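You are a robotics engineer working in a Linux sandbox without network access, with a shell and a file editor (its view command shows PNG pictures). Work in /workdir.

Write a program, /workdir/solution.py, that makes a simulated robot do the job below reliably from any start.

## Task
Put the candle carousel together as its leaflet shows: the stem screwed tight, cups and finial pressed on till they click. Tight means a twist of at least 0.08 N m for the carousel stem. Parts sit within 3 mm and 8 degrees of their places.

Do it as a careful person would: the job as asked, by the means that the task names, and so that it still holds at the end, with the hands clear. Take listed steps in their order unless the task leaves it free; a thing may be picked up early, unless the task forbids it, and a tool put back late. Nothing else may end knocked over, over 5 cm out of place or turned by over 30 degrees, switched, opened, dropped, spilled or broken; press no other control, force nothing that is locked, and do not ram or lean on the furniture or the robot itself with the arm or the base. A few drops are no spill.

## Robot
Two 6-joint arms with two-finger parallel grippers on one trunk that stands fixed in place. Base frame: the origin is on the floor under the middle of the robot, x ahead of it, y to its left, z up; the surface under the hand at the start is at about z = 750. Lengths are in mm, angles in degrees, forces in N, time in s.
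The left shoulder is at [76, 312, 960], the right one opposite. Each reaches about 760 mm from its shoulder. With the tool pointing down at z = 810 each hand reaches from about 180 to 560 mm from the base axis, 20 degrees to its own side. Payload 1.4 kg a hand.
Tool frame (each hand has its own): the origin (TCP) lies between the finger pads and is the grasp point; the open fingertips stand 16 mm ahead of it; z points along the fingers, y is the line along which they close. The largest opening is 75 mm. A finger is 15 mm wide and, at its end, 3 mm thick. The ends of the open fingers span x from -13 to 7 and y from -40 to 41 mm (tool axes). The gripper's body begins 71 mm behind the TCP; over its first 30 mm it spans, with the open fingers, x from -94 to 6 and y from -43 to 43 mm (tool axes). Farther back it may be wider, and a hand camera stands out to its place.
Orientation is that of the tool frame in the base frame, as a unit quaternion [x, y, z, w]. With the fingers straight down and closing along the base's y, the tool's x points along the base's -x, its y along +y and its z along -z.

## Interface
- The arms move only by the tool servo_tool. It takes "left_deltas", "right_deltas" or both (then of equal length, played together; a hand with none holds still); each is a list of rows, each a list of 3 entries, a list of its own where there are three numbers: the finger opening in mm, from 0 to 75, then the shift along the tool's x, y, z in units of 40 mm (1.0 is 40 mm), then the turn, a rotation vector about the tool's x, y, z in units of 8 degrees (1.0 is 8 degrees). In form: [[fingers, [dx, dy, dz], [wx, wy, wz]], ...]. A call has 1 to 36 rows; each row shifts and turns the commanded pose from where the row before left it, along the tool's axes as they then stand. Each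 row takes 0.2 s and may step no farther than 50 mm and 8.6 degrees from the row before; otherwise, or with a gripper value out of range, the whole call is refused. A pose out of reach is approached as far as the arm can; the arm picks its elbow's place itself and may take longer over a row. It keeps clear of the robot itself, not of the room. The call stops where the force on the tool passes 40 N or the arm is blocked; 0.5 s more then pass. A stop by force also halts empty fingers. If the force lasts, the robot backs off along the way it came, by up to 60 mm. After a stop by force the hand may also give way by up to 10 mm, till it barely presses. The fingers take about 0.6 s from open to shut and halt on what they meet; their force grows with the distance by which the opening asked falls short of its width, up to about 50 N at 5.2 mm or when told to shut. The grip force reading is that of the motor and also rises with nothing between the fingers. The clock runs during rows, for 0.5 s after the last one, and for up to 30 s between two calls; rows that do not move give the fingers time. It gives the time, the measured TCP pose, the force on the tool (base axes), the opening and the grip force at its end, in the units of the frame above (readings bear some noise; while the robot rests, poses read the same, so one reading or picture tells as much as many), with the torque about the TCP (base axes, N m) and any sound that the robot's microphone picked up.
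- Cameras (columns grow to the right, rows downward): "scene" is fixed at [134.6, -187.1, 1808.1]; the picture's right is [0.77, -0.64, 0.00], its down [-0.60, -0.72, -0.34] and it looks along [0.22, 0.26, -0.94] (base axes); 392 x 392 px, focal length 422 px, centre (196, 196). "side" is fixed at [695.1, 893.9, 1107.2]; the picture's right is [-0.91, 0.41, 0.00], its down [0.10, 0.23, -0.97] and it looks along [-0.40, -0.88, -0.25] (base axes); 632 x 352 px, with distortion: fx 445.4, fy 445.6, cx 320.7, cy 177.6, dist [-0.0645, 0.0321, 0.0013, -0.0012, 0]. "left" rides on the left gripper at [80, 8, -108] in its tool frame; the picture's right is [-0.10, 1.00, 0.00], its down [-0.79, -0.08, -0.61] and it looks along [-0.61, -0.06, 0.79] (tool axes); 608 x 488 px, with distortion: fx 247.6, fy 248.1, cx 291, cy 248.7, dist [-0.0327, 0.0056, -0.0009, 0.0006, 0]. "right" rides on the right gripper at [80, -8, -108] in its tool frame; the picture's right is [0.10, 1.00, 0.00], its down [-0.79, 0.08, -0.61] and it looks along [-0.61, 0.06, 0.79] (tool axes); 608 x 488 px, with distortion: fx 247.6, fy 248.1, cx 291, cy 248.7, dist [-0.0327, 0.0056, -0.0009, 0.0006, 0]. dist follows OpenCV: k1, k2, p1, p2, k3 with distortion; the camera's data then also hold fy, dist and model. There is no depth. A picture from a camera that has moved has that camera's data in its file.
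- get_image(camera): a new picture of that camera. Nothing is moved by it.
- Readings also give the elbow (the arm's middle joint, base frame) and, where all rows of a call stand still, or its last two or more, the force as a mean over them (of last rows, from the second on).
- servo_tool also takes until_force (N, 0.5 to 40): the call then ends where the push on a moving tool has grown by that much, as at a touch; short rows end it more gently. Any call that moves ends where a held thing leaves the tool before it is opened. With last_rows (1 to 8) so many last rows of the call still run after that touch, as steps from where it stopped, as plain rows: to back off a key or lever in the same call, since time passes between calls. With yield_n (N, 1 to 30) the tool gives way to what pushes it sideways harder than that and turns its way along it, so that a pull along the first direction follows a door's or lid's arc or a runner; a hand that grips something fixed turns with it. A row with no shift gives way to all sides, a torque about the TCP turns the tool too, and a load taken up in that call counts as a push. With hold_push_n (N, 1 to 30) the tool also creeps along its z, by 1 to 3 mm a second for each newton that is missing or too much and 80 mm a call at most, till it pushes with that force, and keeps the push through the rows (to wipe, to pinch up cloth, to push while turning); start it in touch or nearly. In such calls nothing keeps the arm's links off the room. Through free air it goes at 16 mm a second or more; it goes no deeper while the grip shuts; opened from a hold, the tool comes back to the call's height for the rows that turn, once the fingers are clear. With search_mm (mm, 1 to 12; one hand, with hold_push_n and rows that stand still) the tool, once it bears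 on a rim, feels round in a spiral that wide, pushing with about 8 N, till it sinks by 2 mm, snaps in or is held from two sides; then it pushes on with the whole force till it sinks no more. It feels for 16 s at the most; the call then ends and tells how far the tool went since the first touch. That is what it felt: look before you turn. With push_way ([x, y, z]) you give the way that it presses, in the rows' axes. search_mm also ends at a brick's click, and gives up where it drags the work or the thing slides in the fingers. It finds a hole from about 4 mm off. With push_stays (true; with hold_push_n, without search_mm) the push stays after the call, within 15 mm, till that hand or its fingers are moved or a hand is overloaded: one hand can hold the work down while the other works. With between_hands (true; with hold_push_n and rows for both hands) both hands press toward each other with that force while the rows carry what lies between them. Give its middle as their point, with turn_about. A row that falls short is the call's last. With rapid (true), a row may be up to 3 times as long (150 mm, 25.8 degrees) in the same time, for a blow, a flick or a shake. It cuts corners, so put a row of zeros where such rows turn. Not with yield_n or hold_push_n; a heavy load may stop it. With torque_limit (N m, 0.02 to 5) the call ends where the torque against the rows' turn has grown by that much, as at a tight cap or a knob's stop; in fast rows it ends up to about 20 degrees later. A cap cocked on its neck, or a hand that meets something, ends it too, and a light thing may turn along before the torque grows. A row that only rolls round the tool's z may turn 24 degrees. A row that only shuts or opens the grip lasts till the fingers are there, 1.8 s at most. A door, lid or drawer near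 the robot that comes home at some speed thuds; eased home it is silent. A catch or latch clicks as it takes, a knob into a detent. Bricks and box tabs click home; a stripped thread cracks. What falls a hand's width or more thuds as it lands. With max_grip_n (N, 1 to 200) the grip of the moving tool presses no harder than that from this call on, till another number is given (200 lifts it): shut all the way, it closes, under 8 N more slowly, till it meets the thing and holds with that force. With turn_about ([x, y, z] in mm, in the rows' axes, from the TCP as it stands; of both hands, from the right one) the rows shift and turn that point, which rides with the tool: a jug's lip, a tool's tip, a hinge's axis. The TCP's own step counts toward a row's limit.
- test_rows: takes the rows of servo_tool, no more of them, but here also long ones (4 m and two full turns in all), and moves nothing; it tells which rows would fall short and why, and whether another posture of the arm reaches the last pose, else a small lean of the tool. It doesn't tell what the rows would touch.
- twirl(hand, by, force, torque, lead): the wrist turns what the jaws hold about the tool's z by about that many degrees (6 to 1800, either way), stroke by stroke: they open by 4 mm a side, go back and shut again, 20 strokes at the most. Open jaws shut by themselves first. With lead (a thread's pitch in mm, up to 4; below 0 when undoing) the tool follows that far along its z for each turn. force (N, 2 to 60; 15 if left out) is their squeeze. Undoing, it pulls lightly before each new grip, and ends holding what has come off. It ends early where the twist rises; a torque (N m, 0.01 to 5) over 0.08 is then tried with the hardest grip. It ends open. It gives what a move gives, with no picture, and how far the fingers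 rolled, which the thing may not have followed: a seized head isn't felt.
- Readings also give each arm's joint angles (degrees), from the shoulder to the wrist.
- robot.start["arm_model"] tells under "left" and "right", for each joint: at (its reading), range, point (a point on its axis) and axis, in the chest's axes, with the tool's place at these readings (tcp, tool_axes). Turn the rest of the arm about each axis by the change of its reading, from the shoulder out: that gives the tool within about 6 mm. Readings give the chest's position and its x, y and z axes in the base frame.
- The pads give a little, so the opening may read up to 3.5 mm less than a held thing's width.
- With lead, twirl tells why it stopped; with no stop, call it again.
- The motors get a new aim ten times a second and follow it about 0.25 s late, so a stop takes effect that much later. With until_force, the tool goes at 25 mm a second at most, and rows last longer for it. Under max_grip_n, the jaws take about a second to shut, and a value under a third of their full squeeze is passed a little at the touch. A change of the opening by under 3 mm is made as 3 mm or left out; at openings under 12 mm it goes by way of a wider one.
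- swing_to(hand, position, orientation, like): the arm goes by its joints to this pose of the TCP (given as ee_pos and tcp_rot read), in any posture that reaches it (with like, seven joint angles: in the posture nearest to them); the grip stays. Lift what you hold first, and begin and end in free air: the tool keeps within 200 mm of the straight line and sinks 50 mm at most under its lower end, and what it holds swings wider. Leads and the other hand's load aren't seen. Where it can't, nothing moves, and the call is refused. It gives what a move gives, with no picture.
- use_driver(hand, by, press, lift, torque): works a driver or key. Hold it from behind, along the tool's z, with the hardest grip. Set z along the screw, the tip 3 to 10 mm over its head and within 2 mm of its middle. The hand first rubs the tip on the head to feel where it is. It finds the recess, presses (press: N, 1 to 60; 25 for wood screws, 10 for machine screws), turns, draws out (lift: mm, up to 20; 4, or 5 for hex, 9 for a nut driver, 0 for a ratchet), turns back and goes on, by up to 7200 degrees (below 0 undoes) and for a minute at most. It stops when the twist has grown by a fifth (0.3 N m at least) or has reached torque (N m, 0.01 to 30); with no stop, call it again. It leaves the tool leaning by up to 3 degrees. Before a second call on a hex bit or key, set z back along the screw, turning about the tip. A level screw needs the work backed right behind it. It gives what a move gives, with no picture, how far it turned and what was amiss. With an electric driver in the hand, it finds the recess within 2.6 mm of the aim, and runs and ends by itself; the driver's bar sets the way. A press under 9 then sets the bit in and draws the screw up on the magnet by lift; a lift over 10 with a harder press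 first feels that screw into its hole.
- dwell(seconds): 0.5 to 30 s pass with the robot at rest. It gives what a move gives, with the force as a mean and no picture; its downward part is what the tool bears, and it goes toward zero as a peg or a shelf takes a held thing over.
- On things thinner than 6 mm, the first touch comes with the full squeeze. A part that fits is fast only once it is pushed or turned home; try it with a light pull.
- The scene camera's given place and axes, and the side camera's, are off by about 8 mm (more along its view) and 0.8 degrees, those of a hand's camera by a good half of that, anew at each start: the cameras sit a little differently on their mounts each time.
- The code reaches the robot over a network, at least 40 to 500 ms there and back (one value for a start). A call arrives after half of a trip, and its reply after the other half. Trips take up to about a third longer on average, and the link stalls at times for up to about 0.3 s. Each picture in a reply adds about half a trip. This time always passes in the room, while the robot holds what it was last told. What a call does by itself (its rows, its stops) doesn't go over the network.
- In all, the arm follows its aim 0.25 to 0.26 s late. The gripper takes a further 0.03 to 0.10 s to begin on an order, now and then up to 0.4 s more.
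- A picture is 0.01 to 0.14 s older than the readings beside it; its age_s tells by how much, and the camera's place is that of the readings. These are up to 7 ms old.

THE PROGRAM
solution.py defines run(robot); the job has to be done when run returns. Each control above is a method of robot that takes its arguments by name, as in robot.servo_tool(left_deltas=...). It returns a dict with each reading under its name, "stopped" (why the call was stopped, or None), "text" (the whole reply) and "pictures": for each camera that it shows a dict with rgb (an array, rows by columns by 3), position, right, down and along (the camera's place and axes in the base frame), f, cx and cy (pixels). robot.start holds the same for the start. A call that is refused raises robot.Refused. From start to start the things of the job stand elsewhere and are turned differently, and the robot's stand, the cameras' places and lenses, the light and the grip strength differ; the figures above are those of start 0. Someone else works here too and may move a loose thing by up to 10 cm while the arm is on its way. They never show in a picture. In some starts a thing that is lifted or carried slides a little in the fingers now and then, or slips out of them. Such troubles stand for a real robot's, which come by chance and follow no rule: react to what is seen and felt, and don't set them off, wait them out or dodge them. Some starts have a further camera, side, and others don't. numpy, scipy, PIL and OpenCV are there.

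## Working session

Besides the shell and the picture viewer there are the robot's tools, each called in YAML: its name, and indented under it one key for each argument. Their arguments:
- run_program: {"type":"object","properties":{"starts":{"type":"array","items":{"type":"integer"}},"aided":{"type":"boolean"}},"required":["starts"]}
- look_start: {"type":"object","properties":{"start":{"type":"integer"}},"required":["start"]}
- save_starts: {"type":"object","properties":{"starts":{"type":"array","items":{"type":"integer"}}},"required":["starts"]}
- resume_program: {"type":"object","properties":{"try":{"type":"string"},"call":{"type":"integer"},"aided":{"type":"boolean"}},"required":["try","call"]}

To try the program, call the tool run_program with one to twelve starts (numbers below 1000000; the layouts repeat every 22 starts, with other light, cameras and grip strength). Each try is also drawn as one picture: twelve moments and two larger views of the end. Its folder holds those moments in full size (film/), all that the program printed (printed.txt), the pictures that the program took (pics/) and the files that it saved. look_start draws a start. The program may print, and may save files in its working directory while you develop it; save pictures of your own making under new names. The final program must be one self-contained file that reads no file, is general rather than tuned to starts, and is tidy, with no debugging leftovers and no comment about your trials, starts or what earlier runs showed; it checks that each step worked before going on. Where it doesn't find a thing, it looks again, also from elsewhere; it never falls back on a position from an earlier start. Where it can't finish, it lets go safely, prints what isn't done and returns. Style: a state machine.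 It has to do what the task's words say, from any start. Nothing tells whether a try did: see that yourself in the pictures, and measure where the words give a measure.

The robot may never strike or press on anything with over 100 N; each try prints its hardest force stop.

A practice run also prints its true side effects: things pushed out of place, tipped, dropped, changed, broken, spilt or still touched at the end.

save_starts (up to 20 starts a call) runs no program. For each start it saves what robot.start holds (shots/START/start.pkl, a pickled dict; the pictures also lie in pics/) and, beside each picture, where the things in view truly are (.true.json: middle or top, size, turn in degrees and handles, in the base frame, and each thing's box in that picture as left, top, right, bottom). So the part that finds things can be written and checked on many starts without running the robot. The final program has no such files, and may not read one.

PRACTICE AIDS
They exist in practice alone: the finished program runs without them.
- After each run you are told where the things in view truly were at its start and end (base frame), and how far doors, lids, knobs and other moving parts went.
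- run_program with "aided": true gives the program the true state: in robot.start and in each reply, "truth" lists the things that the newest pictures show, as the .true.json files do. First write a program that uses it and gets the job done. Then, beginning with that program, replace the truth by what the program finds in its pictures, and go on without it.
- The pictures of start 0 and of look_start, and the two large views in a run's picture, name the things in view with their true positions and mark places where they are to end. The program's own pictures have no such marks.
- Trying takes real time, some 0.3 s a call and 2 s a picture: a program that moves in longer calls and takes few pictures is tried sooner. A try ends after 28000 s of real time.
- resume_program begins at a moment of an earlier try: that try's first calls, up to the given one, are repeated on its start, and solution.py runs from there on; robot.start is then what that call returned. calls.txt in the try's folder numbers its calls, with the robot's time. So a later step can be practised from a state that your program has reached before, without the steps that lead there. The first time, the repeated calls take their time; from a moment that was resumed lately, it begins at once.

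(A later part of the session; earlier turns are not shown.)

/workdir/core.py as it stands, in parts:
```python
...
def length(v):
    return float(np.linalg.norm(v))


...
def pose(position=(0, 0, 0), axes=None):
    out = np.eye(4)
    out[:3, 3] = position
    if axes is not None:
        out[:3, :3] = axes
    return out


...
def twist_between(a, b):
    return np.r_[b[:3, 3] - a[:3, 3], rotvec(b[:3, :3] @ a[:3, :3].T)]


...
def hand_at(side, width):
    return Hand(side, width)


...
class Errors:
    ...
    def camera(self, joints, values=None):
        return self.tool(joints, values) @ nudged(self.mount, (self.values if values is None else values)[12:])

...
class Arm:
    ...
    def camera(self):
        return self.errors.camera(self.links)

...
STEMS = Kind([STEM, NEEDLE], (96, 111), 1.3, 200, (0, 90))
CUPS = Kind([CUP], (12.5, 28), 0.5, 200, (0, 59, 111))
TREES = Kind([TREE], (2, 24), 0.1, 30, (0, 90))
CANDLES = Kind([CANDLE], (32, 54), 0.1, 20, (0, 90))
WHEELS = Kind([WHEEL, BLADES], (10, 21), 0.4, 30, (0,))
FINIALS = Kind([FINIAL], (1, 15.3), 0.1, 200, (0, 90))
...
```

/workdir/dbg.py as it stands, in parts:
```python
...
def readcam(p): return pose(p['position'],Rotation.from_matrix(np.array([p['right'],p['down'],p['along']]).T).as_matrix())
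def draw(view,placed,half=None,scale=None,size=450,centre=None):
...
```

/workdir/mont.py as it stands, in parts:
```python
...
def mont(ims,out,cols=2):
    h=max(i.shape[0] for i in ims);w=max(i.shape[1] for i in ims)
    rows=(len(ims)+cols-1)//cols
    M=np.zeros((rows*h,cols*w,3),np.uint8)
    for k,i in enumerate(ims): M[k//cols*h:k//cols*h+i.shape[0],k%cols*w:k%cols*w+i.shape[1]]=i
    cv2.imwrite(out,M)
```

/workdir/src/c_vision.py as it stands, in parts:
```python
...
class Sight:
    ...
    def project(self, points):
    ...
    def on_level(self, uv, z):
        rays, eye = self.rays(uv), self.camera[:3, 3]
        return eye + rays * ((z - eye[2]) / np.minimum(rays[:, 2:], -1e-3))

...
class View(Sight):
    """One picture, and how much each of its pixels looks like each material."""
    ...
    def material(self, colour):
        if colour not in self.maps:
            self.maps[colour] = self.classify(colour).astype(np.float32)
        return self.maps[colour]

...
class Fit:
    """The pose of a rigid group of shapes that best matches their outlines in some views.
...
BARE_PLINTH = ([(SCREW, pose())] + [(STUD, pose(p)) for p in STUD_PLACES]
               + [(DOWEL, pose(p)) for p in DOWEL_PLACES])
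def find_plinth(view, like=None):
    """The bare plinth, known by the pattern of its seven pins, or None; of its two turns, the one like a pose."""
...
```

```bash
cd /workdir; cat src/h_job.py; echo ------------OLD; cat h_job_old.txt
```

```text
# ---------------------------------------------------------------- the job

Step = collections.namedtuple('Step', 'kind seat entry finish')
LEAFLET = ([Step(STEMS, ORIGIN, 8.0, 'turn')]
           + [Step(CUPS, place, 5.3, 'press') for place in STUD_PLACES]
           + [Step(TREES, place, 11.5, 'sink') for place in DOWEL_PLACES]
           + [Step(CANDLES, place + 12.5 * Z, 14.5, 'sink') for place in STUD_PLACES]
           + [Step(WHEELS, 110.5 * Z, 29.0, 'sink'), Step(FINIALS, 132 * Z, 7.5, 'press')])


def along(azimuth, dip):
    """Rates lines of sight by how near they run to one direction."""
    way = heading(azimuth) * np.cos(np.radians(dip)) - Z * np.sin(np.radians(dip))
    return lambda sights: 25 * (1 - sights @ way)


def steep(sights):
    return 8 * (1 + sights[:, 2])


class Job:
    def __init__(self, robot):
        self.robot, self.arms = robot, [Arm(robot, 'left'), Arm(robot, 'right')]
        self.arms[0].partner, self.arms[1].partner = self.arms[::-1]
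        self.calibration = Calibration(self.arms)
        self.scene = Scene(self.calibration)
        self.planner = Planner(self.scene, self.arms)
        self.todo = list(LEAFLET)
        self.step = self.thing = self.move = self.held = self.target = None

    def travel(self, arm, goal):
        way = self.planner.way(arm, goal)
        if way is None:
            raise Trouble('no free way for the ' + arm.side + ' arm')
        arm.steer(way)

    def park(self, arm):
        goal = pose([300, arm.sign * 400, 990], tool_axes(0, 10))
        if length(arm.tool[:3, 3] - goal[:3, 3]) > 40:
            self.travel(arm, goal)

    def peer(self, arm, points, taste, **options):
        """Takes the arm to where it sees the points well."""
        way = self.planner.vantage(arm, points, taste, **options)
        if way is None:
            raise Trouble('no place to look from')
        arm.opening = 75.0
        arm.steer(way)

    def view(self, arm, points, taste, **options):
        self.peer(arm, points, taste, **options)
        return arm.look()

    def survey(self):
        self.scene.slabs, shots = [Slab(pose([700, 0, 915]), (400, 600))], []
        for arm in self.arms:
            self.park(arm)
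        for arm in self.arms:
            for side, azimuth, dip in ((0, 0, 70), (0, -40, 50), (0, 45, 50), (1, -45, 55), (1, 0, 80), (1, 45, 55)):
                middle = np.array([500.0, 30, PLINTH_Z]) if self.scene.plinth is None else self.scene.plinth[:3, 3]
                target = middle * [0, 1, 1] + [490, arm.sign * 270, 0] if side else middle
                view = self.view(arm, ring(target, 130 if side else 70), along(bearing(target - arm.chain.origins[0]) + azimuth, dip))
                shots.append((arm, arm.links, view))
                fit = find_plinth(view, self.scene.plinth)
                note(self, 'survey', arm.side, arm.tool[:3, 3].round(), fit and round(fit.match, 2), fit and self.scene.plinth is not None and twist_between(self.scene.plinth, fit.pose).round(1))
                if fit:
                    self.calibration.see_plinth(arm, view, fit)
            self.calibration.see_fingers(arm, [view for each, _, view in shots if each is arm][:4])
            self.park(arm)
        for arm, links, view in shots:
            view.camera = arm.errors.camera(links)
        return [view for _, _, view in shots]


------------OLD
# ---------------------------------------------------------------- the job

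Step = collections.namedtuple('Step', 'kind seat entry finish')
LEAFLET = ([Step(STEMS, np.zeros(3), 10.0, 'screw')]
           + [Step(CUPS, place, 6.5, 'press') for place in STUD_PLACES]
           + [Step(TREES, place, 12.5, 'sink') for place in DOWEL_PLACES]
           + [Step(CANDLES, place + 13 * Z, 15.0, 'sink') for place in STUD_PLACES]
           + [Step(WHEELS, 111 * Z, 30.0, 'sink'), Step(FINIALS, 133 * Z, 8.0, 'press')])


def ring(centre, radius, heights=(0,)):
    return np.array([centre + radius * heading(a) + h * Z for a in range(0, 360, 45) for h in heights])


def steep(sights):
    return 8 * (1 + sights[:, 2])


class Job:
    def __init__(self, robot):
        self.robot, self.arms = robot, [Arm(robot, 'left'), Arm(robot, 'right')]
        self.arms[0].partner, self.arms[1].partner = self.arms[::-1]
        self.calibration = Calibration(self.arms)
        self.scene = Scene(self.calibration)
        self.planner = Planner(self.scene, self.arms)
        self.todo = list(LEAFLET)
        self.step = self.thing = self.move = self.held = self.target = None

    # ---- moving and looking

    def travel(self, arm, goal):
        way = self.planner.way(arm, goal)
        if way is None:
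            raise Trouble('no free way for the ' + arm.side + ' arm')
        arm.steer(way)

    def park(self, arm):
        side = np.sign(arm.chain.origins[0, 1])
        goal = pose([300, side * 400, 990], tool_axes(0, 10))
        if length(arm.tool[:3, 3] - goal[:3, 3]) > 40:
            self.travel(arm, goal)

    def peer(self, arm, points, taste, **options):
        """Takes the arm to where it sees the points well."""
        way = self.planner.vantage(arm, points, taste, **options)
        if way is None:
            raise Trouble('no place to look from')
        arm.opening = 75.0
        arm.steer(way)

    def view(self, arm, points, taste, **options):
        self.peer(arm, points, taste, **options)
        return arm.look()

    def register(self, arm, others=(), learn=True, yaws=(0,)):
        """A new view whose camera is placed by what it shows of the plinth and the fitted parts."""
        view, fit = arm.look(), None
        for yaw in yaws:
            trial = Fit([view], self.scene.assembly, self.scene.plinth @ pose(axes=turn(Z * yaw)), [4, 4, 4, 0.7, 0.7, 2], others=others)
            fit = trial if fit is None or trial.match > fit.match else fit
            if fit.match > 0.62:
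                break
        seen, view.match, view.moved = inverse(view.camera) @ fit.pose, fit.match, twist_between(self.scene.plinth, fit.pose)
        if fit.match > 0.4 and learn:
            self.calibration.see_plinth(arm, view, fit)
        view.seen = seen if fit.match > 0.4 else None
        return view

    def gauge(self, tag='', learn=True):
        """Sees with both cameras how far the held part's foot is from its seat."""
        arm, kind = self.move.arm, self.step.kind
        carried = Thing(kind, arm.tool @ self.held).shapes
        views = [self.register(arm.partner, carried), self.register(arm, carried, learn)][::-1]
        for view in views:
            if view.seen is not None:
                view.camera = self.scene.plinth @ inverse(view.seen)
        fit = Fit(views, kind.members, views[0].tool @ self.held, [2.5, 2.5, 2.5, 2, 2, 2 if kind is WHEELS else 0.01],
                  others=self.scene.shapes(self.thing))
        self.held = inverse(views[0].tool) @ fit.pose
        miss = fit.pose[:3, 3] - apply(self.scene.plinth, self.step.seat)
        self.target = apply(arm.tool, self.held[:3, 3]) - miss
        note(self, tag, 'm', np.array([f.match for f in views + [fit]]), 'miss', miss, 'lean', fit.pose[:2, 2] * 57, 'own', views[0].moved[:3].round(1), 'yaw %.1f' % bearing(self.scene.plinth[:3, 0]), views=views, part=fit.pose)
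        return miss, angle_between(fit.pose[:3, 2], Z)

    def upright(self, tool, foot):
        """The pose of the tool nearest to this one that has the held part upright with its foot there."""
        axes = swing(tool[:3, :3] @ self.held[:3, 2], Z) @ tool[:3, :3]
        return pose(foot - axes @ self.held[:3, 3], axes)

    def site(self, step):
        return Site(self.scene.plinth @ pose(step.seat), step.entry + 16, 60 * (step.finish == 'screw'),
                    6 * (step.finish == 'press'))

    # ---- states

    def choose(self):
        self.step = self.todo[0]
        things = [thing for thing in self.scene.loose if thing.kind is self.step.kind]
        moves = [(self.planner.move(thing, Site(thing.pose), self.site(self.step)), thing) for thing in things]
        self.move, self.thing = min([m for m in moves if m[0]], key=lambda m: m[0].cost)
        note(self, 'choose', self.step.kind.name, self.thing.middle, desc(self.move))
        return 'fetch'

    def fetch(self):
        arm, thing, kind = self.move.arm, self.thing, self.thing.kind
        self.park(arm.partner)
        planned, others = thing.pose, self.scene.shapes(thing)
        views = [self.view(arm, apply(thing.pose, kind.points[::12]), steep, without=thing)]
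        spread = [8, 8, 1.5, 0.3, 0.3, 8 if kind is WHEELS else 0.01]
        first = Fit(views, kind.members, thing.pose, spread, others=others)
        arm.opening = kind.opening
        self.travel(arm, shifted(first.pose @ inverse(planned) @ self.move.pick, 30 * Z))
        views.append(arm.look())
        fit = Fit(views, kind.members, first.pose, spread, others=others, search=False)
        note(self, 'seen', twist_between(planned, first.pose)[:3], round(first.match, 2), twist_between(first.pose, fit.pose)[:3], round(fit.match, 2), views=views, part=fit.pose)
        thing.pose = fit.pose
        pick, point = shifted(self.move.pick, fit.pose[:3, 3] - planned[:3, 3]), self.move.hold.point
        arm.slide(arm.over(pick, 8), step=8)
        miss = arm.settle(point, apply(pick, point), 1.4)
        arm.grip(0, max_grip_n=200 if kind in (STEMS, CUPS, FINIALS) else 20)
        self.held = inverse(arm.tool) @ thing.pose
        self.held[1, 3] -= apply(self.held, Z * self.move.hold.height)[1]
        note(self, 'grip', round(miss, 1), arm.width, arm.reply[arm.side + '_gripper_force'])
        self.scene.loose.remove(thing)
        arm.weight, arm.laden = kind.weight, Hand(arm.side, arm.width, apply(self.held, kind.points))
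        arm.slide(shifted(arm.tool, 32 * Z), step=8)
        return 'bring'

    def bring(self):
        arm, step = self.move.arm, self.step
        seat = apply(self.scene.plinth, step.seat)
        self.travel(arm, arm.over(self.upright(self.move.place, seat + step.entry * Z), 16))
        postures = [arm.errors.joints(spun(self.move.place, seat, -angle, rise)) for angle, rise in
                    ((0, step.entry + 6), (0, 0), (self.site(step).sweep / 2, 0), (self.site(step).sweep, 0))]
        own = unit(seat + step.entry * Z - arm.errors.camera(postures[0])[:3, 3])
        across = lambda sights: 10 * (sights @ own) ** 2 + 10 * (sights[:, 2] + 0.45) ** 2
        self.peer(arm.partner, ring(seat, step.kind.width / 2 + 3, (step.entry - 3, step.entry + 15)), across, partner_postures=postures + [arm.links])
        return 'enter'

    def enter(self):
        arm, step = self.move.arm, self.step
        for attempt in range(8):
            miss, lean = self.gauge('hover')
            point, above = self.held[:3, 3], miss[2] - step.entry
            goal = arm.over(self.upright(self.move.place, self.target + step.entry * Z), np.clip(above, 6, 16))
            off = twist_between(arm.tool @ self.held, goal @ self.held)
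            if length(off[:3]) > 8 or length(off[3:5]) > 2.5 or above < 2.5:
                arm.slide(arm.over(self.upright(self.move.place, self.target + step.entry * Z), 11), step=5)
                continue
            n = self.robot.n
            error = arm.trim(point, self.target + step.entry * Z, 0.4)
            if miss[2] - step.entry > 9:
                arm.lower(point, miss[2] - step.entry - 6)
                error = arm.trim(point, self.target + step.entry * Z, 0.4)
            note(self, 'trim', round(error, 2), self.robot.n - n, apply(arm.tool, point) - self.target)
            for _ in range(4):
                above = apply(arm.tool, point)[2] - self.target[2] - step.entry
                if above > -0.5:
                    arm.lower(point, above + 5, free=False)
            arm.push(point, -3 * Z)
            miss, lean = self.gauge('landed')
            if miss[2] < step.entry - 1.5:
                return step.finish
            arm.relax()
            arm.slide(shifted(arm.tool, 10 * Z), step=5, free=False)
        raise Trouble('no entry')

    def sink(self):
        arm, point = self.move.arm, self.held[:3, 3]
        for _ in range(3):
            arm.slide(self.upright(arm.tool, self.target - 3 * Z), step=3, free=False)
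            arm.push(point, -3 * Z)
            miss, lean = self.gauge('sunk')
            if miss[2] < 1.5:
                break
        return 'release'

    def press(self):
        arm, point = self.move.arm, self.held[:3, 3]
        for force in range(8, 35, 4):
            reply = arm.push(point, -force * Z)
            note(self, 'press', force, apply(arm.tool, point) - self.target, reply[arm.side + '_wrist_force'], head(reply))
            if 'heard' in reply['text']:
                break
        self.gauge('pressed', False)
        for force in (force / 2, 2):
            arm.push(point, -force * Z)
        return 'release'

    def screw(self):
        arm, hold, sweep, turned = self.move.arm, self.move.hold, 60, 0
        while turned < 2000:
            if turned and SHORT: return 'release'
            arm.weight = -4
            parts = 1 if turned + sweep < 1420 else 3
            for _ in range(parts):
                start, foot, before = arm.tool, apply(arm.tool, self.held[:3, 3]), self.scene.plinth
                reply = arm.steer([arm.errors.joints(spun(start, foot, -angle)) for angle in range(4, sweep // parts + 1, 4)], stride=12, free=False)
                turned += sweep // parts
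                self.calibration.loosen_plinth(3, 8)
                view = self.register(arm.partner, Thing(STEMS, arm.tool @ self.held).shapes, yaws=range(0, -25, -5))
                note(self, 'turned', turned, round(view.match, 2), view.moved, reply[arm.side + '_ft_torque'][2], head(reply), views=[view], part=arm.tool @ self.held)
                if twist_between(before, self.scene.plinth)[5] < -5 and turned > 1300:
                    self.gauge('tight')
                    return 'release'
            arm.weight = 0
            arm.relax()
            arm.grip(self.step.kind.opening + 6)
            seat, height = self.scene.plinth[:3, 3], max(4 - turned / 360, 0)
            begin = self.move.place.copy()
            begin[:3, 3] = seat + (height + hold.height) * Z - begin[:3, :3] @ hold.point
            arm.steer([arm.errors.joints(spun(begin, seat, -angle, 1)) for angle in range(sweep - 6, -1, -6)], stride=20)
            stem = Thing(STEMS, pose(height * Z))
            self.scene.fitted.append(stem)
            self.calibration.loosen_plinth(0.7, 0.5)
            view = self.register(arm)
            self.scene.fitted.remove(stem)
            at = view.camera @ view.seen @ stem.pose
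            error = arm.settle(hold.point, apply(at, hold.height * Z), 1.3)
            arm.grip(0)
            self.held = inverse(arm.tool) @ at
        raise Trouble('the stem does not get tight')

    def release(self):
        arm, kind = self.move.arm, self.step.kind
        arm.weight = 0
        arm.relax()
        arm.grip(kind.opening)
        arm.laden = None
        self.scene.fitted.append(Thing(kind, pose(self.step.seat, (inverse(self.scene.plinth) @ arm.tool @ self.held)[:3, :3] if kind is WHEELS else None)))
        self.todo.pop(0)
        arm.slide(shifted(arm.tool, 35 * Z), step=8)
        arm.partner.look()
        note(self, 'released', head(arm.reply))
        self.park(arm.partner)
        return 'choose' if self.todo else None
```

```bash
cd /workdir; cat harness.py x9.py aid.py lg.py dbg.py ed.py; ls runs; ls runs/* | head -80
```

```text
import pickle,traceback,sys,time
np.set_printoptions(precision=2,suppress=True,linewidth=220)
LOG=[]
class Spy:
    def __init__(s,robot): s.r=robot; s.start=robot.start; s.Refused=robot.Refused; s.n=0; s.k=0; s.truth=robot.start.get('truth')
    def __getattr__(s,name):
        f=getattr(s.r,name)
        def call(**kw):
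            r=f(**kw); s.n+=1
            if r.get('truth'): s.truth=r['truth']
            CALLS.append((s.n,name,kw,{k:v for k,v in r.items() if k!='pictures'}))
            if name=='get_image': r['pictures'][kw['camera']]['k']=s.k; s.k+=1
            return r
        return call
CALLS=[]
def head(r): return ' | '.join(l for l in r['text'].split('\n') if not l.startswith(('left joints','right joints','left_','right_','chest','t:')))
def run(robot):
    out=sys.stdout; sys.stdout=open('out.txt','w',buffering=1)
    try: experiment(Spy(robot))
    except Exception: traceback.print_exc(file=sys.stdout); print('CRASH',file=out)
    finally:
        pickle.dump(LOG,open('log.pkl','wb')); pickle.dump((None,CALLS),open('calls.pkl','wb')); sys.stdout=out
def note(job,*a): print(job.robot.n,*a)
def experiment(robot):
    job=Job(robot); V=job.survey()
    LOG.append(dict(views=[({k:w for k,w in v.picture.items() if k!='rgb'},v.camera,[(h.side,h.width,m) for h,m in v.hands]) for v in V],plinth=job.scene.plinth,truth=robot.start['truth'],err=[a.errors.values for a in job.arms]))
    print('cpu',time.process_time())
KIND={'carousel candle':CANDLES,'carousel stem':STEMS,'candle cup':CUPS,'wooden fir tree':TREES,'vane wheel':WHEELS,'finial':FINIALS}
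def desc(m):
    if m is None: return 'NONE'
    f=lambda T:'%d/%d'%(bearing(T[:3,2]) if abs(T[2,2])<.999 else 0,angle_between(T[:3,2],-Z))
    return '%s c%.0f l%d a%d %s>%s'%(m.arm.side[0],m.cost,m.hold.lean,m.hold.ahead,f(m.pick),f(m.place))
def note(job,*a,views=None,part=None):
    r=job.robot; tr=''
    if views is not None:
        LOG.append((r.n,a[0],[({k:w for k,w in v.picture.items() if k!='rgb'},v.camera,[(h.side,h.width,m) for h,m in v.hands]) for v in views],job.thing.kind.name,part,job.scene.plinth,[(t.kind.name,t.pose) for t in job.scene.fitted]))
        T=[t for t in r.truth or [] if KIND.get(t['name']) is job.thing.kind]; P=[t for t in r.truth or [] if 'plinth' in t['name']]
        if T:
            t=min(T,key=lambda t:length(t['centre']-apply(part,job.thing.kind.middle))); tr='T %s %d %d'%([int(c) for c in t['centre']],t['yaw'],t['tilt'])
        if P: tr+=' P %s %d'%([int(c) for c in P[0]['centre'][:2]],P[0]['yaw'])
    print(r.n,*a,tr)
def aided_start(job):
    S=job.scene; C=job.calibration; T=job.robot.start['truth']; S.slabs=[Slab(pose([700,0,905]),(360,600))]
    t=[t for t in T if 'plinth' in t['name']][0]; c=np.r_[t['centre'][:2],770.]
    for a in job.arms: job.park(a)
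    for a in job.arms:
        V=[]; b=bearing(c-a.chain.origins[0])
        for az,el in ((-40,50),(0,70),(45,50)):
            w=heading(b+az)*np.cos(np.radians(el))-Z*np.sin(np.radians(el))
            v=job.view(a,ring(c,70),lambda s:25*(1-s@w)); V.append(v)
            f=find_plinth(v)
            if f is None: print('no plinth'); continue
            st=f.pose
            if C.plinth is not None and st[:3,0]@C.plinth[:3,0]<0: st=st@pose(axes=turn(Z*180))
            f=Fit([v],BARE_PLINTH,st,[30,30,30,10,10,10],reaches=(3,2,1.5),search=False); print('plinth',round(f.match,2),a.tool[:3,3],None if C.plinth is None else twist_between(C.plinth,f.pose)); C.see_plinth(a,v,f)
        print('fingers',C.see_fingers(a,V)); job.park(a)
    sh=(C.plinth[:3,3]-c)*[1,1,0]; print('shift',sh)
    cand=np.mean([t['centre'] for t in T if t['name']=='carousel candle'],0)+sh
    S.slabs=[Slab(pose([cand[0],cand[1]-55,766]),(75,110)),Slab(pose([cand[0],cand[1],784]),(70,45)),Slab(pose([cand[0],cand[1]-55-490,766]),(75,110))]
    for t in T:
        if t['name'] in KIND: S.loose.append(Thing(KIND[t['name']],pose(np.array(t['centre'])+sh-Z*(t['size'][2]/2-.3),turn(Z*(t['yaw']+45)))))
def snapshot(job,state):
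    S=job.scene; th=lambda t:(t.kind.name,t.pose)
    A=[{**{k:getattr(a,k) for k in('links','joints','measured','command','aimed','width','opening','weight','kick','moves')},'err':a.errors.values,'mount':a.errors.mount,'drag':(a.drag.values,a.drag.covers),'laden':a.laden is not None} for a in job.arms]
    m=job.move
    return pickle.loads(pickle.dumps(dict(n=job.robot.n,state=state,arms=A,plinth=S.plinth,cover=job.calibration.cover,slabs=[(s.pose,s.half) for s in S.slabs],loose=[th(t) for t in S.loose],fitted=[th(t) for t in S.fitted],
      todo=len(job.todo),thing=job.thing and th(job.thing),held=job.held,target=job.target,move=m and (m.cost,m.arm.side,(m.hold.lean,m.hold.height,m.hold.ahead),m.pick,m.place))))
def experiment(robot):
    job=Job(robot); aided_start(job); job.todo=TODO(job.todo); state='choose'
    while state:
        LOG.append(snapshot(job,state))
        try: state=getattr(job,state)()
        except Exception:
            traceback.print_exc(file=sys.stdout,limit=-1); job.todo.pop(0); state='choose' if job.todo else None
            for a in job.arms: a.weight=0; a.laden=None; a.relax(); a.grip(40); a.slide(shifted(a.tool,60*Z))
            for a in job.arms: job.park(a)
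    print('cpu',time.process_time())
TODO=lambda t:t; SHORT=True
from dbg import *
import glob
KN={k.name:k for k in (STEMS,CUPS,TREES,CANDLES,WHEELS,FINIALS)}
class Log:
    def __init__(s,run):
        s.d=sorted(glob.glob(f'runs/{run}*'))[0]; s.L=pickle.load(open(s.d+'/log.pkl','rb')); s.files=[f for f in sorted(glob.glob(s.d+'/pics/*.png'),key=lambda f:int(f.split('/')[-1].split('_')[0])) if '/000_' not in f]
        s.notes={e[0]:e for e in s.L if isinstance(e,tuple)}; s.snaps=[e for e in s.L if isinstance(e,dict)]
    def view(s,p,cam,hands):
        v=View({**p,'rgb':cv2.imread(s.files[p['k']])[...,::-1]},cam); v.hands=[(hand_at(sd,round(w)),m) for sd,w,m in hands]; return v
    def get(s,n):
        _,tag,V,kind,part,plinth,fitted=s.notes[n]
        class C: pass
        C.plinth=plinth; S=Scene(C); S.fitted=[Thing(KN[k],p) for k,p in fitted]
        return [s.view(*v) for v in V],KN[kind],part,S
    def show(s,ns,out='v1.png',size=300,cols=4,half=None,all=True):
        ims=[]
        for n in ns:
            V,K,part,S=s.get(n)
            for v in V:
                c=v.project(apply(part,K.middle*0.5))[0]
                im=draw(v,Thing(K,part).shapes+(S.shapes() if all else []),half=half or 45*250/length(part[:3,3]-v.camera[:3,3]),centre=c,size=size); cv2.putText(im,str(n),(3,15),0,.5,(255,255,255),1); ims.append(im)
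        mont(ims,out,cols)
from core import *
from mont import mont
import pickle,time
np.set_printoptions(precision=2,suppress=True,linewidth=200)
def readcam(p): return pose(p['position'],Rotation.from_matrix(np.array([p['right'],p['down'],p['along']]).T).as_matrix())
def draw(view,placed,half=None,scale=None,size=450,centre=None):
    O=[(s,view.outline(s,a,placed)) for s,a in placed]; O=[(s,o) for s,o in O if o is not None]
    if not O: return np.zeros((size,size,3),np.uint8)
    uv=np.vstack([o[2] for _,o in O]); c=(uv.min(0)+uv.max(0))/2 if centre is None else np.array(centre)
    half=half or max(np.ptp(uv,axis=0).max()/2+10,20); k=size/(2*half)
    M=np.array([[-k,0,size/2+k*c[0]],[0,-k,size/2+k*c[1]]])
    im=cv2.warpAffine((255*(view.rgb/255)**0.8).astype(np.uint8)[...,::-1].copy(),M,(size,size),flags=cv2.INTER_CUBIC)
    for s,(P,N,uv,ac,sc) in O:
        off,cl=view.edges(uv,ac,s.colour,2)
        for q,o,w in zip(uv,off,cl):
            cv2.circle(im,tuple(int(v) for v in np.round((M@np.r_[q,1])*16)),18,(0,255,0) if w>.25 and abs(o)<1 else (255,0,255),-1,cv2.LINE_AA,4)
    return im
def sub(p,a,b):
    p='src/'+p+'.py' if '.' not in p else p
    s=open(p).read(); assert a in s,(p,a); open(p,'w').write(s.replace(a,b))
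def between(p,a,b,new):
    p='src/'+p+'.py' if '.' not in p else p
    s=open(p).read(); i=s.index(a); j=s.index(b,i+1) if b else len(s); open(p,'w').write(s[:i]+new+s[j:])
002_start1
004_start0
005_start0
006_start0
006_start3
007_start0
007_start22
007_start44
008_start0
009_start10
009_start12
009_start17
009_start18
009_start2
009_start21
009_start5
009_start7
010_start17
010_start2
011_start3
012_start0
013_start0
014_start0
015_start11
015_start21
015_start5
016_start3
017_start3
018_start3
019_start3
020_start3
021_start3
022_start3
023_start3
024_start3
025_start3
026_start3
027_start3
028_start3
029_start0
029_start10
029_start12
029_start15
029_start17
029_start19
029_start2
029_start20
029_start5
029_start8
runs/002_start1:
pics

runs/004_start0:
calls.txt
film
film.png
log.pkl
pics
printed.txt
solution.py

runs/005_start0:
calls.txt
film
film.png
log.pkl
pics
printed.txt
solution.py

runs/006_start0:
calls.txt
film
film.png
pics
printed.txt
rec.pkl
solution.py

runs/006_start3:
calls.txt
film
film.png
pics
printed.txt
rec.pkl
solution.py

runs/007_start0:
calls.txt
data.pkl
film
film.png
pics
printed.txt
solution.py

runs/007_start22:
calls.txt
data.pkl
film
film.png
pics
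printed.txt
solution.py

runs/007_start44:
calls.txt
data.pkl
film
film.png
pics
printed.txt
solution.py

runs/008_start0:
calls.txt
data.pkl
film
film.png
pics
printed.txt
solution.py

runs/009_start10:
calls.txt
data.pkl
film
film.png
```

```bash
cd /workdir; cat mont.py; cat runs/029_start12/out.txt; cat > sv.py <<'E'
from dbg import *
import glob,sys
KIND={'carousel candle':CANDLES,'carousel stem':STEMS,'candle cup':CUPS,'wooden fir tree':TREES,'vane wheel':WHEELS,'finial':FINIALS}
def load(run):
    d=sorted(glob.glob(f'runs/{run}'))[0]; L=pickle.load(open(d+'/log.pkl','rb'))[0]
    files=[f for f in sorted(glob.glob(d+'/pics/*.png'),key=lambda f:int(f.split('/')[-1].split('_')[0])) if '/000_' not in f]
    V=[]
    for p,cam,hands in L['views']:
        v=View({**p,'rgb':cv2.imread(files[p['k']])[...,::-1]},cam); v.hands=[(hand_at(sd,round(w)),m) for sd,w,m in hands]; V.append(v)
    return V,L
if __name__=='__main__':
    V,L=load(sys.argv[1])
    mont([cv2.resize(v.picture['rgb'][::-1,::-1,::-1],(486,390)) for v in V],'v1.png',4)
    for t in L['truth']: print(t['name'],t['centre'],t.get('yaw'),t.get('tilt'),t.get('size'))
    print(L['plinth'])
E
python sv.py 029_start12
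```

```text
import sys,cv2,numpy as np
def mont(ims,out,cols=2):
    h=max(i.shape[0] for i in ims);w=max(i.shape[1] for i in ims)
    rows=(len(ims)+cols-1)//cols
    M=np.zeros((rows*h,cols*w,3),np.uint8)
    for k,i in enumerate(ims): M[k//cols*h:k//cols*h+i.shape[0],k%cols*w:k%cols*w+i.shape[1]]=i
    cv2.imwrite(out,M)
3 survey left [438.  65. 980.] None None
5 survey left [464.  99. 978.] None None
7 survey left [423.  12. 981.] None None
9 survey left [457. 387. 977.] None None
11 survey left [452. 310. 986.] 0.48 False
13 survey left [426. 170. 977.] None None
16 survey right [ 480. -108.  981.] 0.86 [ 10.5 -11.5 -15.5  -2.2   1.2   1.1]
18 survey right [476. -49. 980.] 0.88 [-5.3  3.  -0.7  0.   1.6  0.3]
20 survey right [ 572. -187.  972.] 0.78 [-2.6  4.8  1.8 -0.6 -0.3  0.2]
22 survey right [ 407. -282.  976.] None None
24 survey right [ 438. -364.  985.] None None
26 survey right [ 448. -405.  974.] 0.79 [-11.5   1.5  -3.2  -0.7   0.3   0.4]
cpu 7.891943847
carousel plinth [553.0, -59.0, 766.0] -90.0 0 [184.0, 184.0, 33.0]
carousel candle [472.0, 225.0, 798.0] 90.0 0 [13.0, 13.0, 65.0]
carousel candle [562.0, 225.0, 798.0] 90.0 0 [13.0, 13.0, 65.0]
carousel candle [472.0, 275.0, 798.0] 90.0 0 [13.0, 13.0, 65.0]
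carousel candle [562.0, 275.0, 798.0] 90.0 0 [13.0, 13.0, 65.0]
wooden fir tree [383.0, -210.0, 763.0] -86.0 90 [26.0, 26.0, 58.0]
wooden fir tree [396.0, -314.0, 763.0] -81.0 90 [26.0, 26.0, 58.0]
vane wheel [542.0, -243.0, 776.0] 2.0 0 [108.0, 108.0, 21.0]
candle cup [504.0, 61.0, 765.0] 173.0 56 [32.0, 32.0, 28.0]
candle cup [563.0, 117.0, 780.0] -95.0 0 [32.0, 32.0, 28.0]
candle cup [451.0, 182.0, 780.0] -51.0 0 [32.0, 32.0, 28.0]
candle cup [557.0, 170.0, 780.0] 90.0 0 [32.0, 32.0, 28.0]
carousel stem [477.0, -375.0, 836.0] -90.0 0 [24.0, 24.0, 141.0]
finial [603.0, -337.0, 758.0] -148.0 90 [16.0, 16.0, 30.0]
blue gym shorts [420.0, 648.0, 785.0] None None None
shallow washing basket [410.0, 640.0, 772.0] 0.0 0 [385.0, 280.0, 45.0]
[[  1.    -0.02   0.   554.35]
 [  0.02   1.    -0.   -53.18]
 [ -0.     0.     1.   770.01]
 [  0.     0.     0.     1.  ]]
```

View /workdir/v1.png

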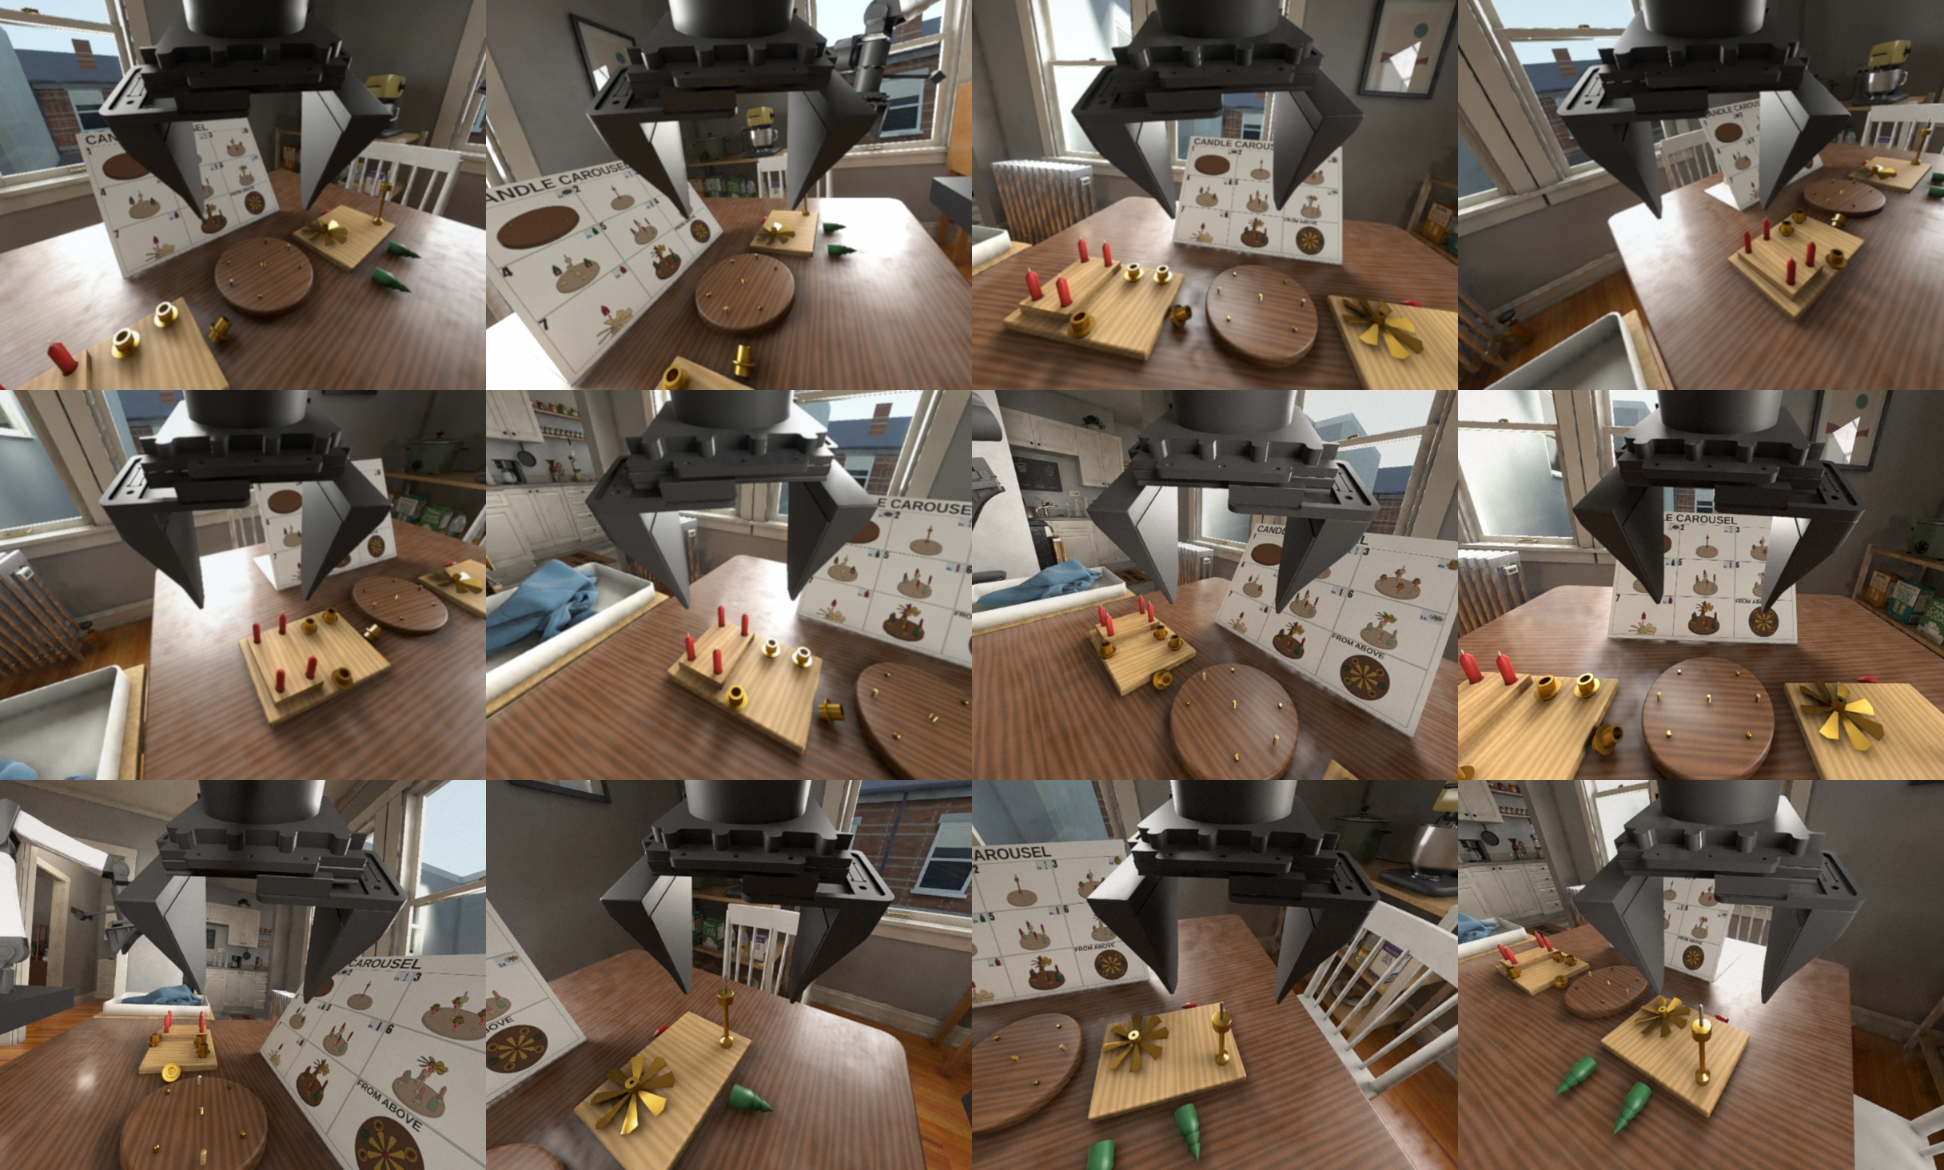

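```bash
cd /workdir; cat tab.py | head -30; python - <<'E'
import json,glob,numpy as np
for s in range(22):
    T={}
    for f in glob.glob(f'shots/{s}/pics/*.true.json'):
        d=json.load(open(f)); d=d if isinstance(d,list) else d.get('things',d)
        for t in d: T[(t['name'],tuple(t.get('centre') or t.get('top') or []))]=t
    if s==0: print({k[0] for k in T})
    out=[]
    for nm,ab in (('carousel plinth','P'),('carousel stem','S'),('vane wheel','W'),('finial','F'),('wooden fir tree','T'),('candle cup','C')):
        out.append(ab+' '+' '.join('%d,%d%s'%(k[1][0],k[1][1],'' if not t.get('tilt') else '/%d'%t['tilt']) for k,t in T.items() if k[0]==nm))
    c=np.array([k[1] for k in T if k[0]=='carousel candle'])
    print(s,' '.join(out),'K',len(c),c.mean(0).round().astype(int) if len(c) else '')
E
grep -h survey runs/029_*/out.txt | awk '{print}' | head -0; for d in runs/029_*; do echo $d $(grep survey $d/out.txt | sed -E 's/.*\] (None|[01]\.[0-9]+) .*/\1/' | tr '\n' ' '); done
```

```text
import pickle, json, glob,sys
for i in map(int,sys.argv[1:]):
    s=pickle.load(open(f'shots/{i}/start.pkl','rb'))
    seen={}
    for f in glob.glob(f'shots/{i}/pics/*.true.json'):
        for t in json.load(open(f))['things']:
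            seen[(t['name'],tuple(t['centre']))]=t
    p=s['pictures']['scene']
    print('==',i,len(s['pictures']),'L',[int(v) for v in s['left_ee_pos']],'R',[int(v) for v in s['right_ee_pos']], 'scene',p['position'].astype(int),p['rgb'].shape[:2],int(p['f']), s['pictures']['left']['f'],end=' ')
    last=None
    for k in sorted(seen):
        t=seen[k]
        n={'carousel candle':'cand','carousel plinth':'PL','carousel stem':'stem','candle cup':'cup','wooden fir tree':'tree','vane wheel':'vane','candle board':'CB','trimmings board':'TB','finial':'fin'}.get(t['name'])
        if n is None: continue
        if n!=last: print('|',n,end=' ')
        elif n=='cand' and not t['tilt']: continue
        last=n
        print(','.join(str(int(v)) for v in t['centre'])+(f"/y{t['yaw']:.0f}" if n in('PL','CB','TB') or t['tilt'] else '')+(f"/T{t['tilt']}" if t['tilt'] else ''),end=' ')
    print()
{'candle cup', 'finial', 'blue gym shorts', 'wooden fir tree', 'candle board', 'carousel plinth', 'vane wheel', 'carousel candle', 'carousel stem'}
0 P 484,50 S 427,-275 W 467,-145 F 586,-259/90 T 331,-255/90 427,-225 C 403,188 507,210 427,270 507,270 K 4 [467 350 798]
1 P 496,41 S 427,-275 W 467,-145 F 374,-253/90 T 480,-269 427,-225 C 453,192 401,240 450,286 507,270 K 4 [467 350 798]
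2 P 484,50 S 427,-275 W 467,-145 F 371,-253/90 T 507,-275 427,-225 C 429,161/56 492,191 427,270 507,270 K 4 [467 350 798]
3 P 515,104 S 427,-225 W 467,-95 F 507,-175 T 507,-225 427,-175 C 394,264 507,260 427,320 481,314 K 4 [467 400 798]
4 P 491,97 S 427,-225 W 467,-95 F 621,-211/90 T 469,-216 427,-175 C 396,220/67 507,260 372,312/56 509,307 K 4 [467 400 798]
5 P 484,100 S 427,-225 W 467,-77 F 465,-187/90 T 522,-169 427,-175 C 404,242 476,218/68 400,309 486,328 K 4 [474 398 798]
6 P 483,44 S 477,-275 W 517,-145 F 615,-245/90 T 557,-275 477,-225 C 506,212 448,219 453,280 557,270 K 4 [517 350 798]
7 P 500,94 S 427,-225 W 467,-95 F 471,-188/90 T 583,-145/90 427,-175 C 416,223/62 488,214/112 456,330 511,327 K 4 [469 406 798]
8 P 522,-52 S 427,-375 W 431,-235 F 542,-249/90 T 536,-341 427,-325 C 418,90 480,103 427,170 507,170 K 4 [467 250 798]
9 P 484,50 S 427,-275 W 467,-145 F 565,-132/90 T 477,-272 427,-225 C 394,207 396,258 457,285 447,208 K 4 [467 350 798]
10 P 463,49 S 477,-275 W 517,-145 F 557,-225 T 381,-205/90 384,-106/90 C 445,244 528,216 505,278 557,270 K 4 [517 350 798]
11 P 468,94 S 427,-225 W 467,-95 F 507,-175 T 507,-225 427,-175 C 393,256 507,260 377,330/71 501,332 K 4 [467 400 798]
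12 P 553,-59 S 477,-375 W 542,-243 F 603,-337/90 T 383,-210/90 396,-314/90 C 504,61/56 563,117 451,182 557,170 K 4 [517 250 798]
13 P 484,50 S 427,-275 W 476,-114 F 581,-235/90 T 482,-233 427,-225 C 444,170/71 507,210 428,237 507,270 K 4 [467 350 798]
14 P 552,53 S 477,-275 W 497,-119 F 586,-190/90 T 557,-275 477,-225 C 456,203 557,210 477,270 557,270 K 4 [517 350 798]
15 P 490,-50 S 477,-375 W 517,-245 F 614,-288/90 T 654,-298/90 477,-325 C 493,105 557,110 477,170 557,170 K 4 [517 250 798]
16 P 518,49 S 427,-275 W 467,-145 F 379,-238/90 T 507,-275 427,-225 C 427,210 473,206 427,270 507,270 K 4 [467 350 798]
17 P 554,-48 S 477,-375 W 517,-245 F 516,-339/90 T 568,-370 477,-325 C 491,172 557,110 416,155/112 556,180 K 4 [517 250 798]
18 P 471,95 S 477,-225 W 493,-71 F 605,-258/90 T 642,-49/90 513,-159 C 500,267 555,243 428,265/61 558,327 K 4 [516 406 798]
19 P 490,116 S 477,-225 W 517,-95 F 583,-191/90 T 530,-216 477,-175 C 474,260 505,329 453,341 555,344 K 4 [510 421 798]
20 P 534,0 S 477,-325 W 472,-177 F 576,-272/90 T 557,-325 477,-275 C 477,160 540,120/71 507,222 557,220 K 4 [517 300 798]
21 P 516,-51 S 427,-375 W 473,-223 F 507,-325 T 487,-374 352,-277/90 C 377,113/66 473,109 427,170 507,170 K 4 [467 250 798]
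runs/029_start0 0.85 0.84 0.85 0.78 0.8 None 0.68 0.79 0.73 None None None
runs/029_start10 0.86 0.86 0.85 0.8 0.78 None 0.79 0.83 0.69 None 0.74 None
runs/029_start12 None None None None 0.48 None 0.86 0.88 0.78 None None 0.79
runs/029_start15 0.85 0.88 0.83 None 0.75 None 0.86 0.85 None None 0.88 0.75
runs/029_start17 0.89 0.9 0.92 None None None 0.9 0.93 0.89 None None 0.81
runs/029_start19 0.81 0.79 0.81 0.76 None None 0.78 0.84 0.81 None 0.86 None
runs/029_start2 0.77 0.83 0.82 0.66 None None 0.82 0.83 0.72 None None None
runs/029_start20 0.9 0.93 0.89 0.84 0.8 None 0.84 0.83 0.76 None 0.72 0.71
runs/029_start5 0.93 0.82 0.88 0.83 None None 0.92 0.88 0.87 None 0.84 None
runs/029_start8 0.75 0.89 0.82 None None None 0.88 0.91 0.8 None 0.89 0.82
```

```bash
cd /workdir; cat > t40.py <<'E'
from sv import *
V,L=load('029_start12'); ims=[]
for v in V[:4]:
    f=Fit([v],BARE_PLINTH,L['plinth'],[8,8,8,1,1,3])
    print(f.match,twist_between(L['plinth'],f.pose), length(v.camera[:3,3]-f.pose[:3,3]))
    ims.append(draw(v,[(s,f.pose@a) for s,a in BARE_PLINTH],size=450))
    c=v.project(f.pose[:3,3])[0].astype(int); m=v.material('pin'); b=cv2.GaussianBlur(m,(0,0),1.5)-cv2.GaussianBlur(m,(0,0),5)
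    print([round(float(b[y-3:y+4,x-3:x+4].max()),2) for x,y in v.project([ (f.pose@a)[:3,3]+4*Z for s,a in BARE_PLINTH]).astype(int)])
    ims.append(cv2.cvtColor(cv2.resize((m[c[1]-70:c[1]+70,c[0]-70:c[0]+70][::-1,::-1]*255).astype(np.uint8),(450,450)),8))
mont(ims,'v1.png',4)
E
python t40.py
```

```text
0.525 [  6.98  15.49 -10.08   0.67   0.51  -0.2 ] 404.38606937647944
[0.61, 0.58, 0.65, 0.55, 0.33, 0.38, 0.24]
0.6451612903225806 [ 0.03  8.72 -8.09  0.81  0.78 -0.26] 403.2315987781997
[0.63, 0.65, 0.63, 0.39, 0.52, 0.38, 0.16]
0.8064516129032258 [ 7.4  16.25 -7.29  1.23  2.13 -0.36] 382.5787892518478
[0.61, 0.41, 0.64, 0.63, 0.6, 0.38, 0.45]
0.4146341463414634 [-1.41 -3.53  5.17 -0.09  0.43 -0.27] 613.9781250385962
[0.64, 0.41, 0.19, 0.24, 0.3, 0.24, 0.1]
```

View /workdir/v1.png

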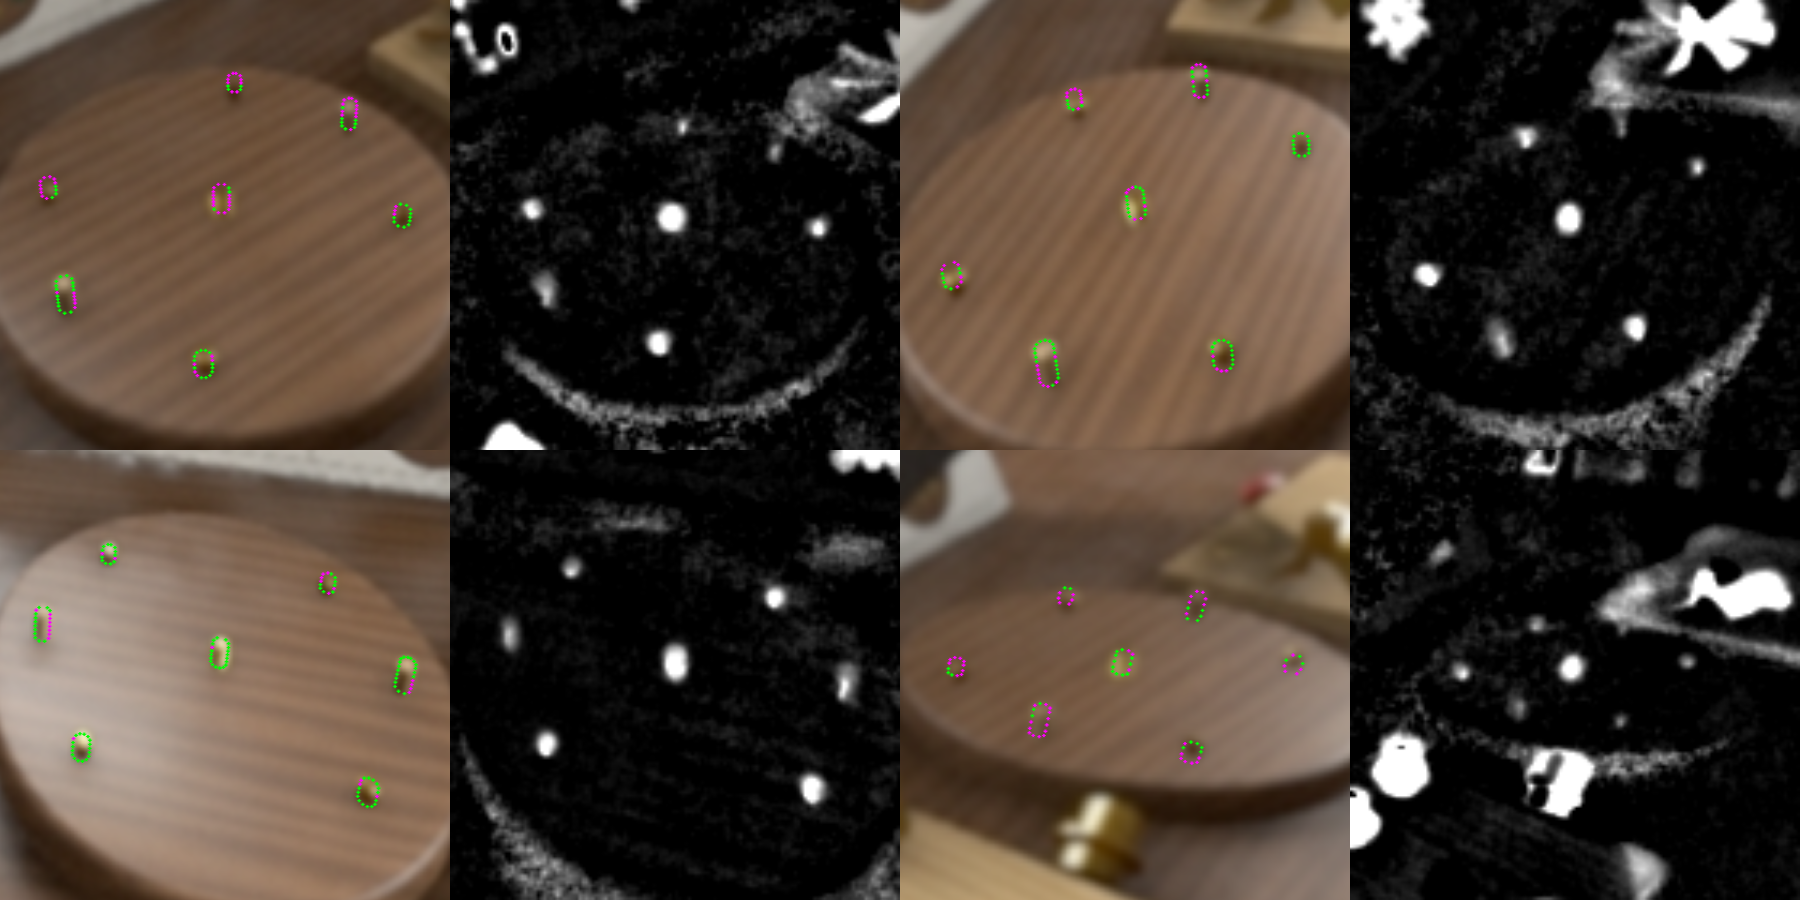

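```bash
cd /workdir; cat > t40.py <<'E'
from sv import *
V,L=load('029_start12'); ims=[]
for v in V[:3]:
    f=Fit([v],BARE_PLINTH,L['plinth'],[8,8,8,1,1,3]); uv=v.project([ (f.pose@a)[:3,3]+4*Z for s,a in BARE_PLINTH])
    v.camera=readcam(v.picture); S=v.on_level(uv,774); print(S[0],np.linalg.norm(S-S[0],axis=1))
    g=find_plinth(v); print(g and g.match)
print(L['err'])
E
python t40.py
```

```text
[520.61 -16.36 774.  ] [ 0.   61.25 58.76 61.54 57.02 62.44 61.3 ]
0.5666666666666667
[521.06 -15.64 774.  ] [ 0.   61.56 58.35 62.06 56.44 61.72 60.59]
0.5806451612903226
[523.2 -23.3 774. ] [ 0.   61.36 59.2  61.69 56.51 64.47 62.56]
0.8095238095238095
[array([-0.26, -0.61, -1.01, -1.95, -0.  ,  0.17,  0.  ,  0.1 , -0.04,  0.29,  0.1 ,  0.  ,  1.54,  1.37, -3.53,  0.03, -0.07, -0.1 ]), array([ 0.17, -0.4 , -0.46, -1.11, -0.58,  2.18,  0.  ,  0.16,  0.05,  0.54,  0.07, -0.  , -1.06, -1.23, -4.44, -0.32, -0.94, -0.11])]
```

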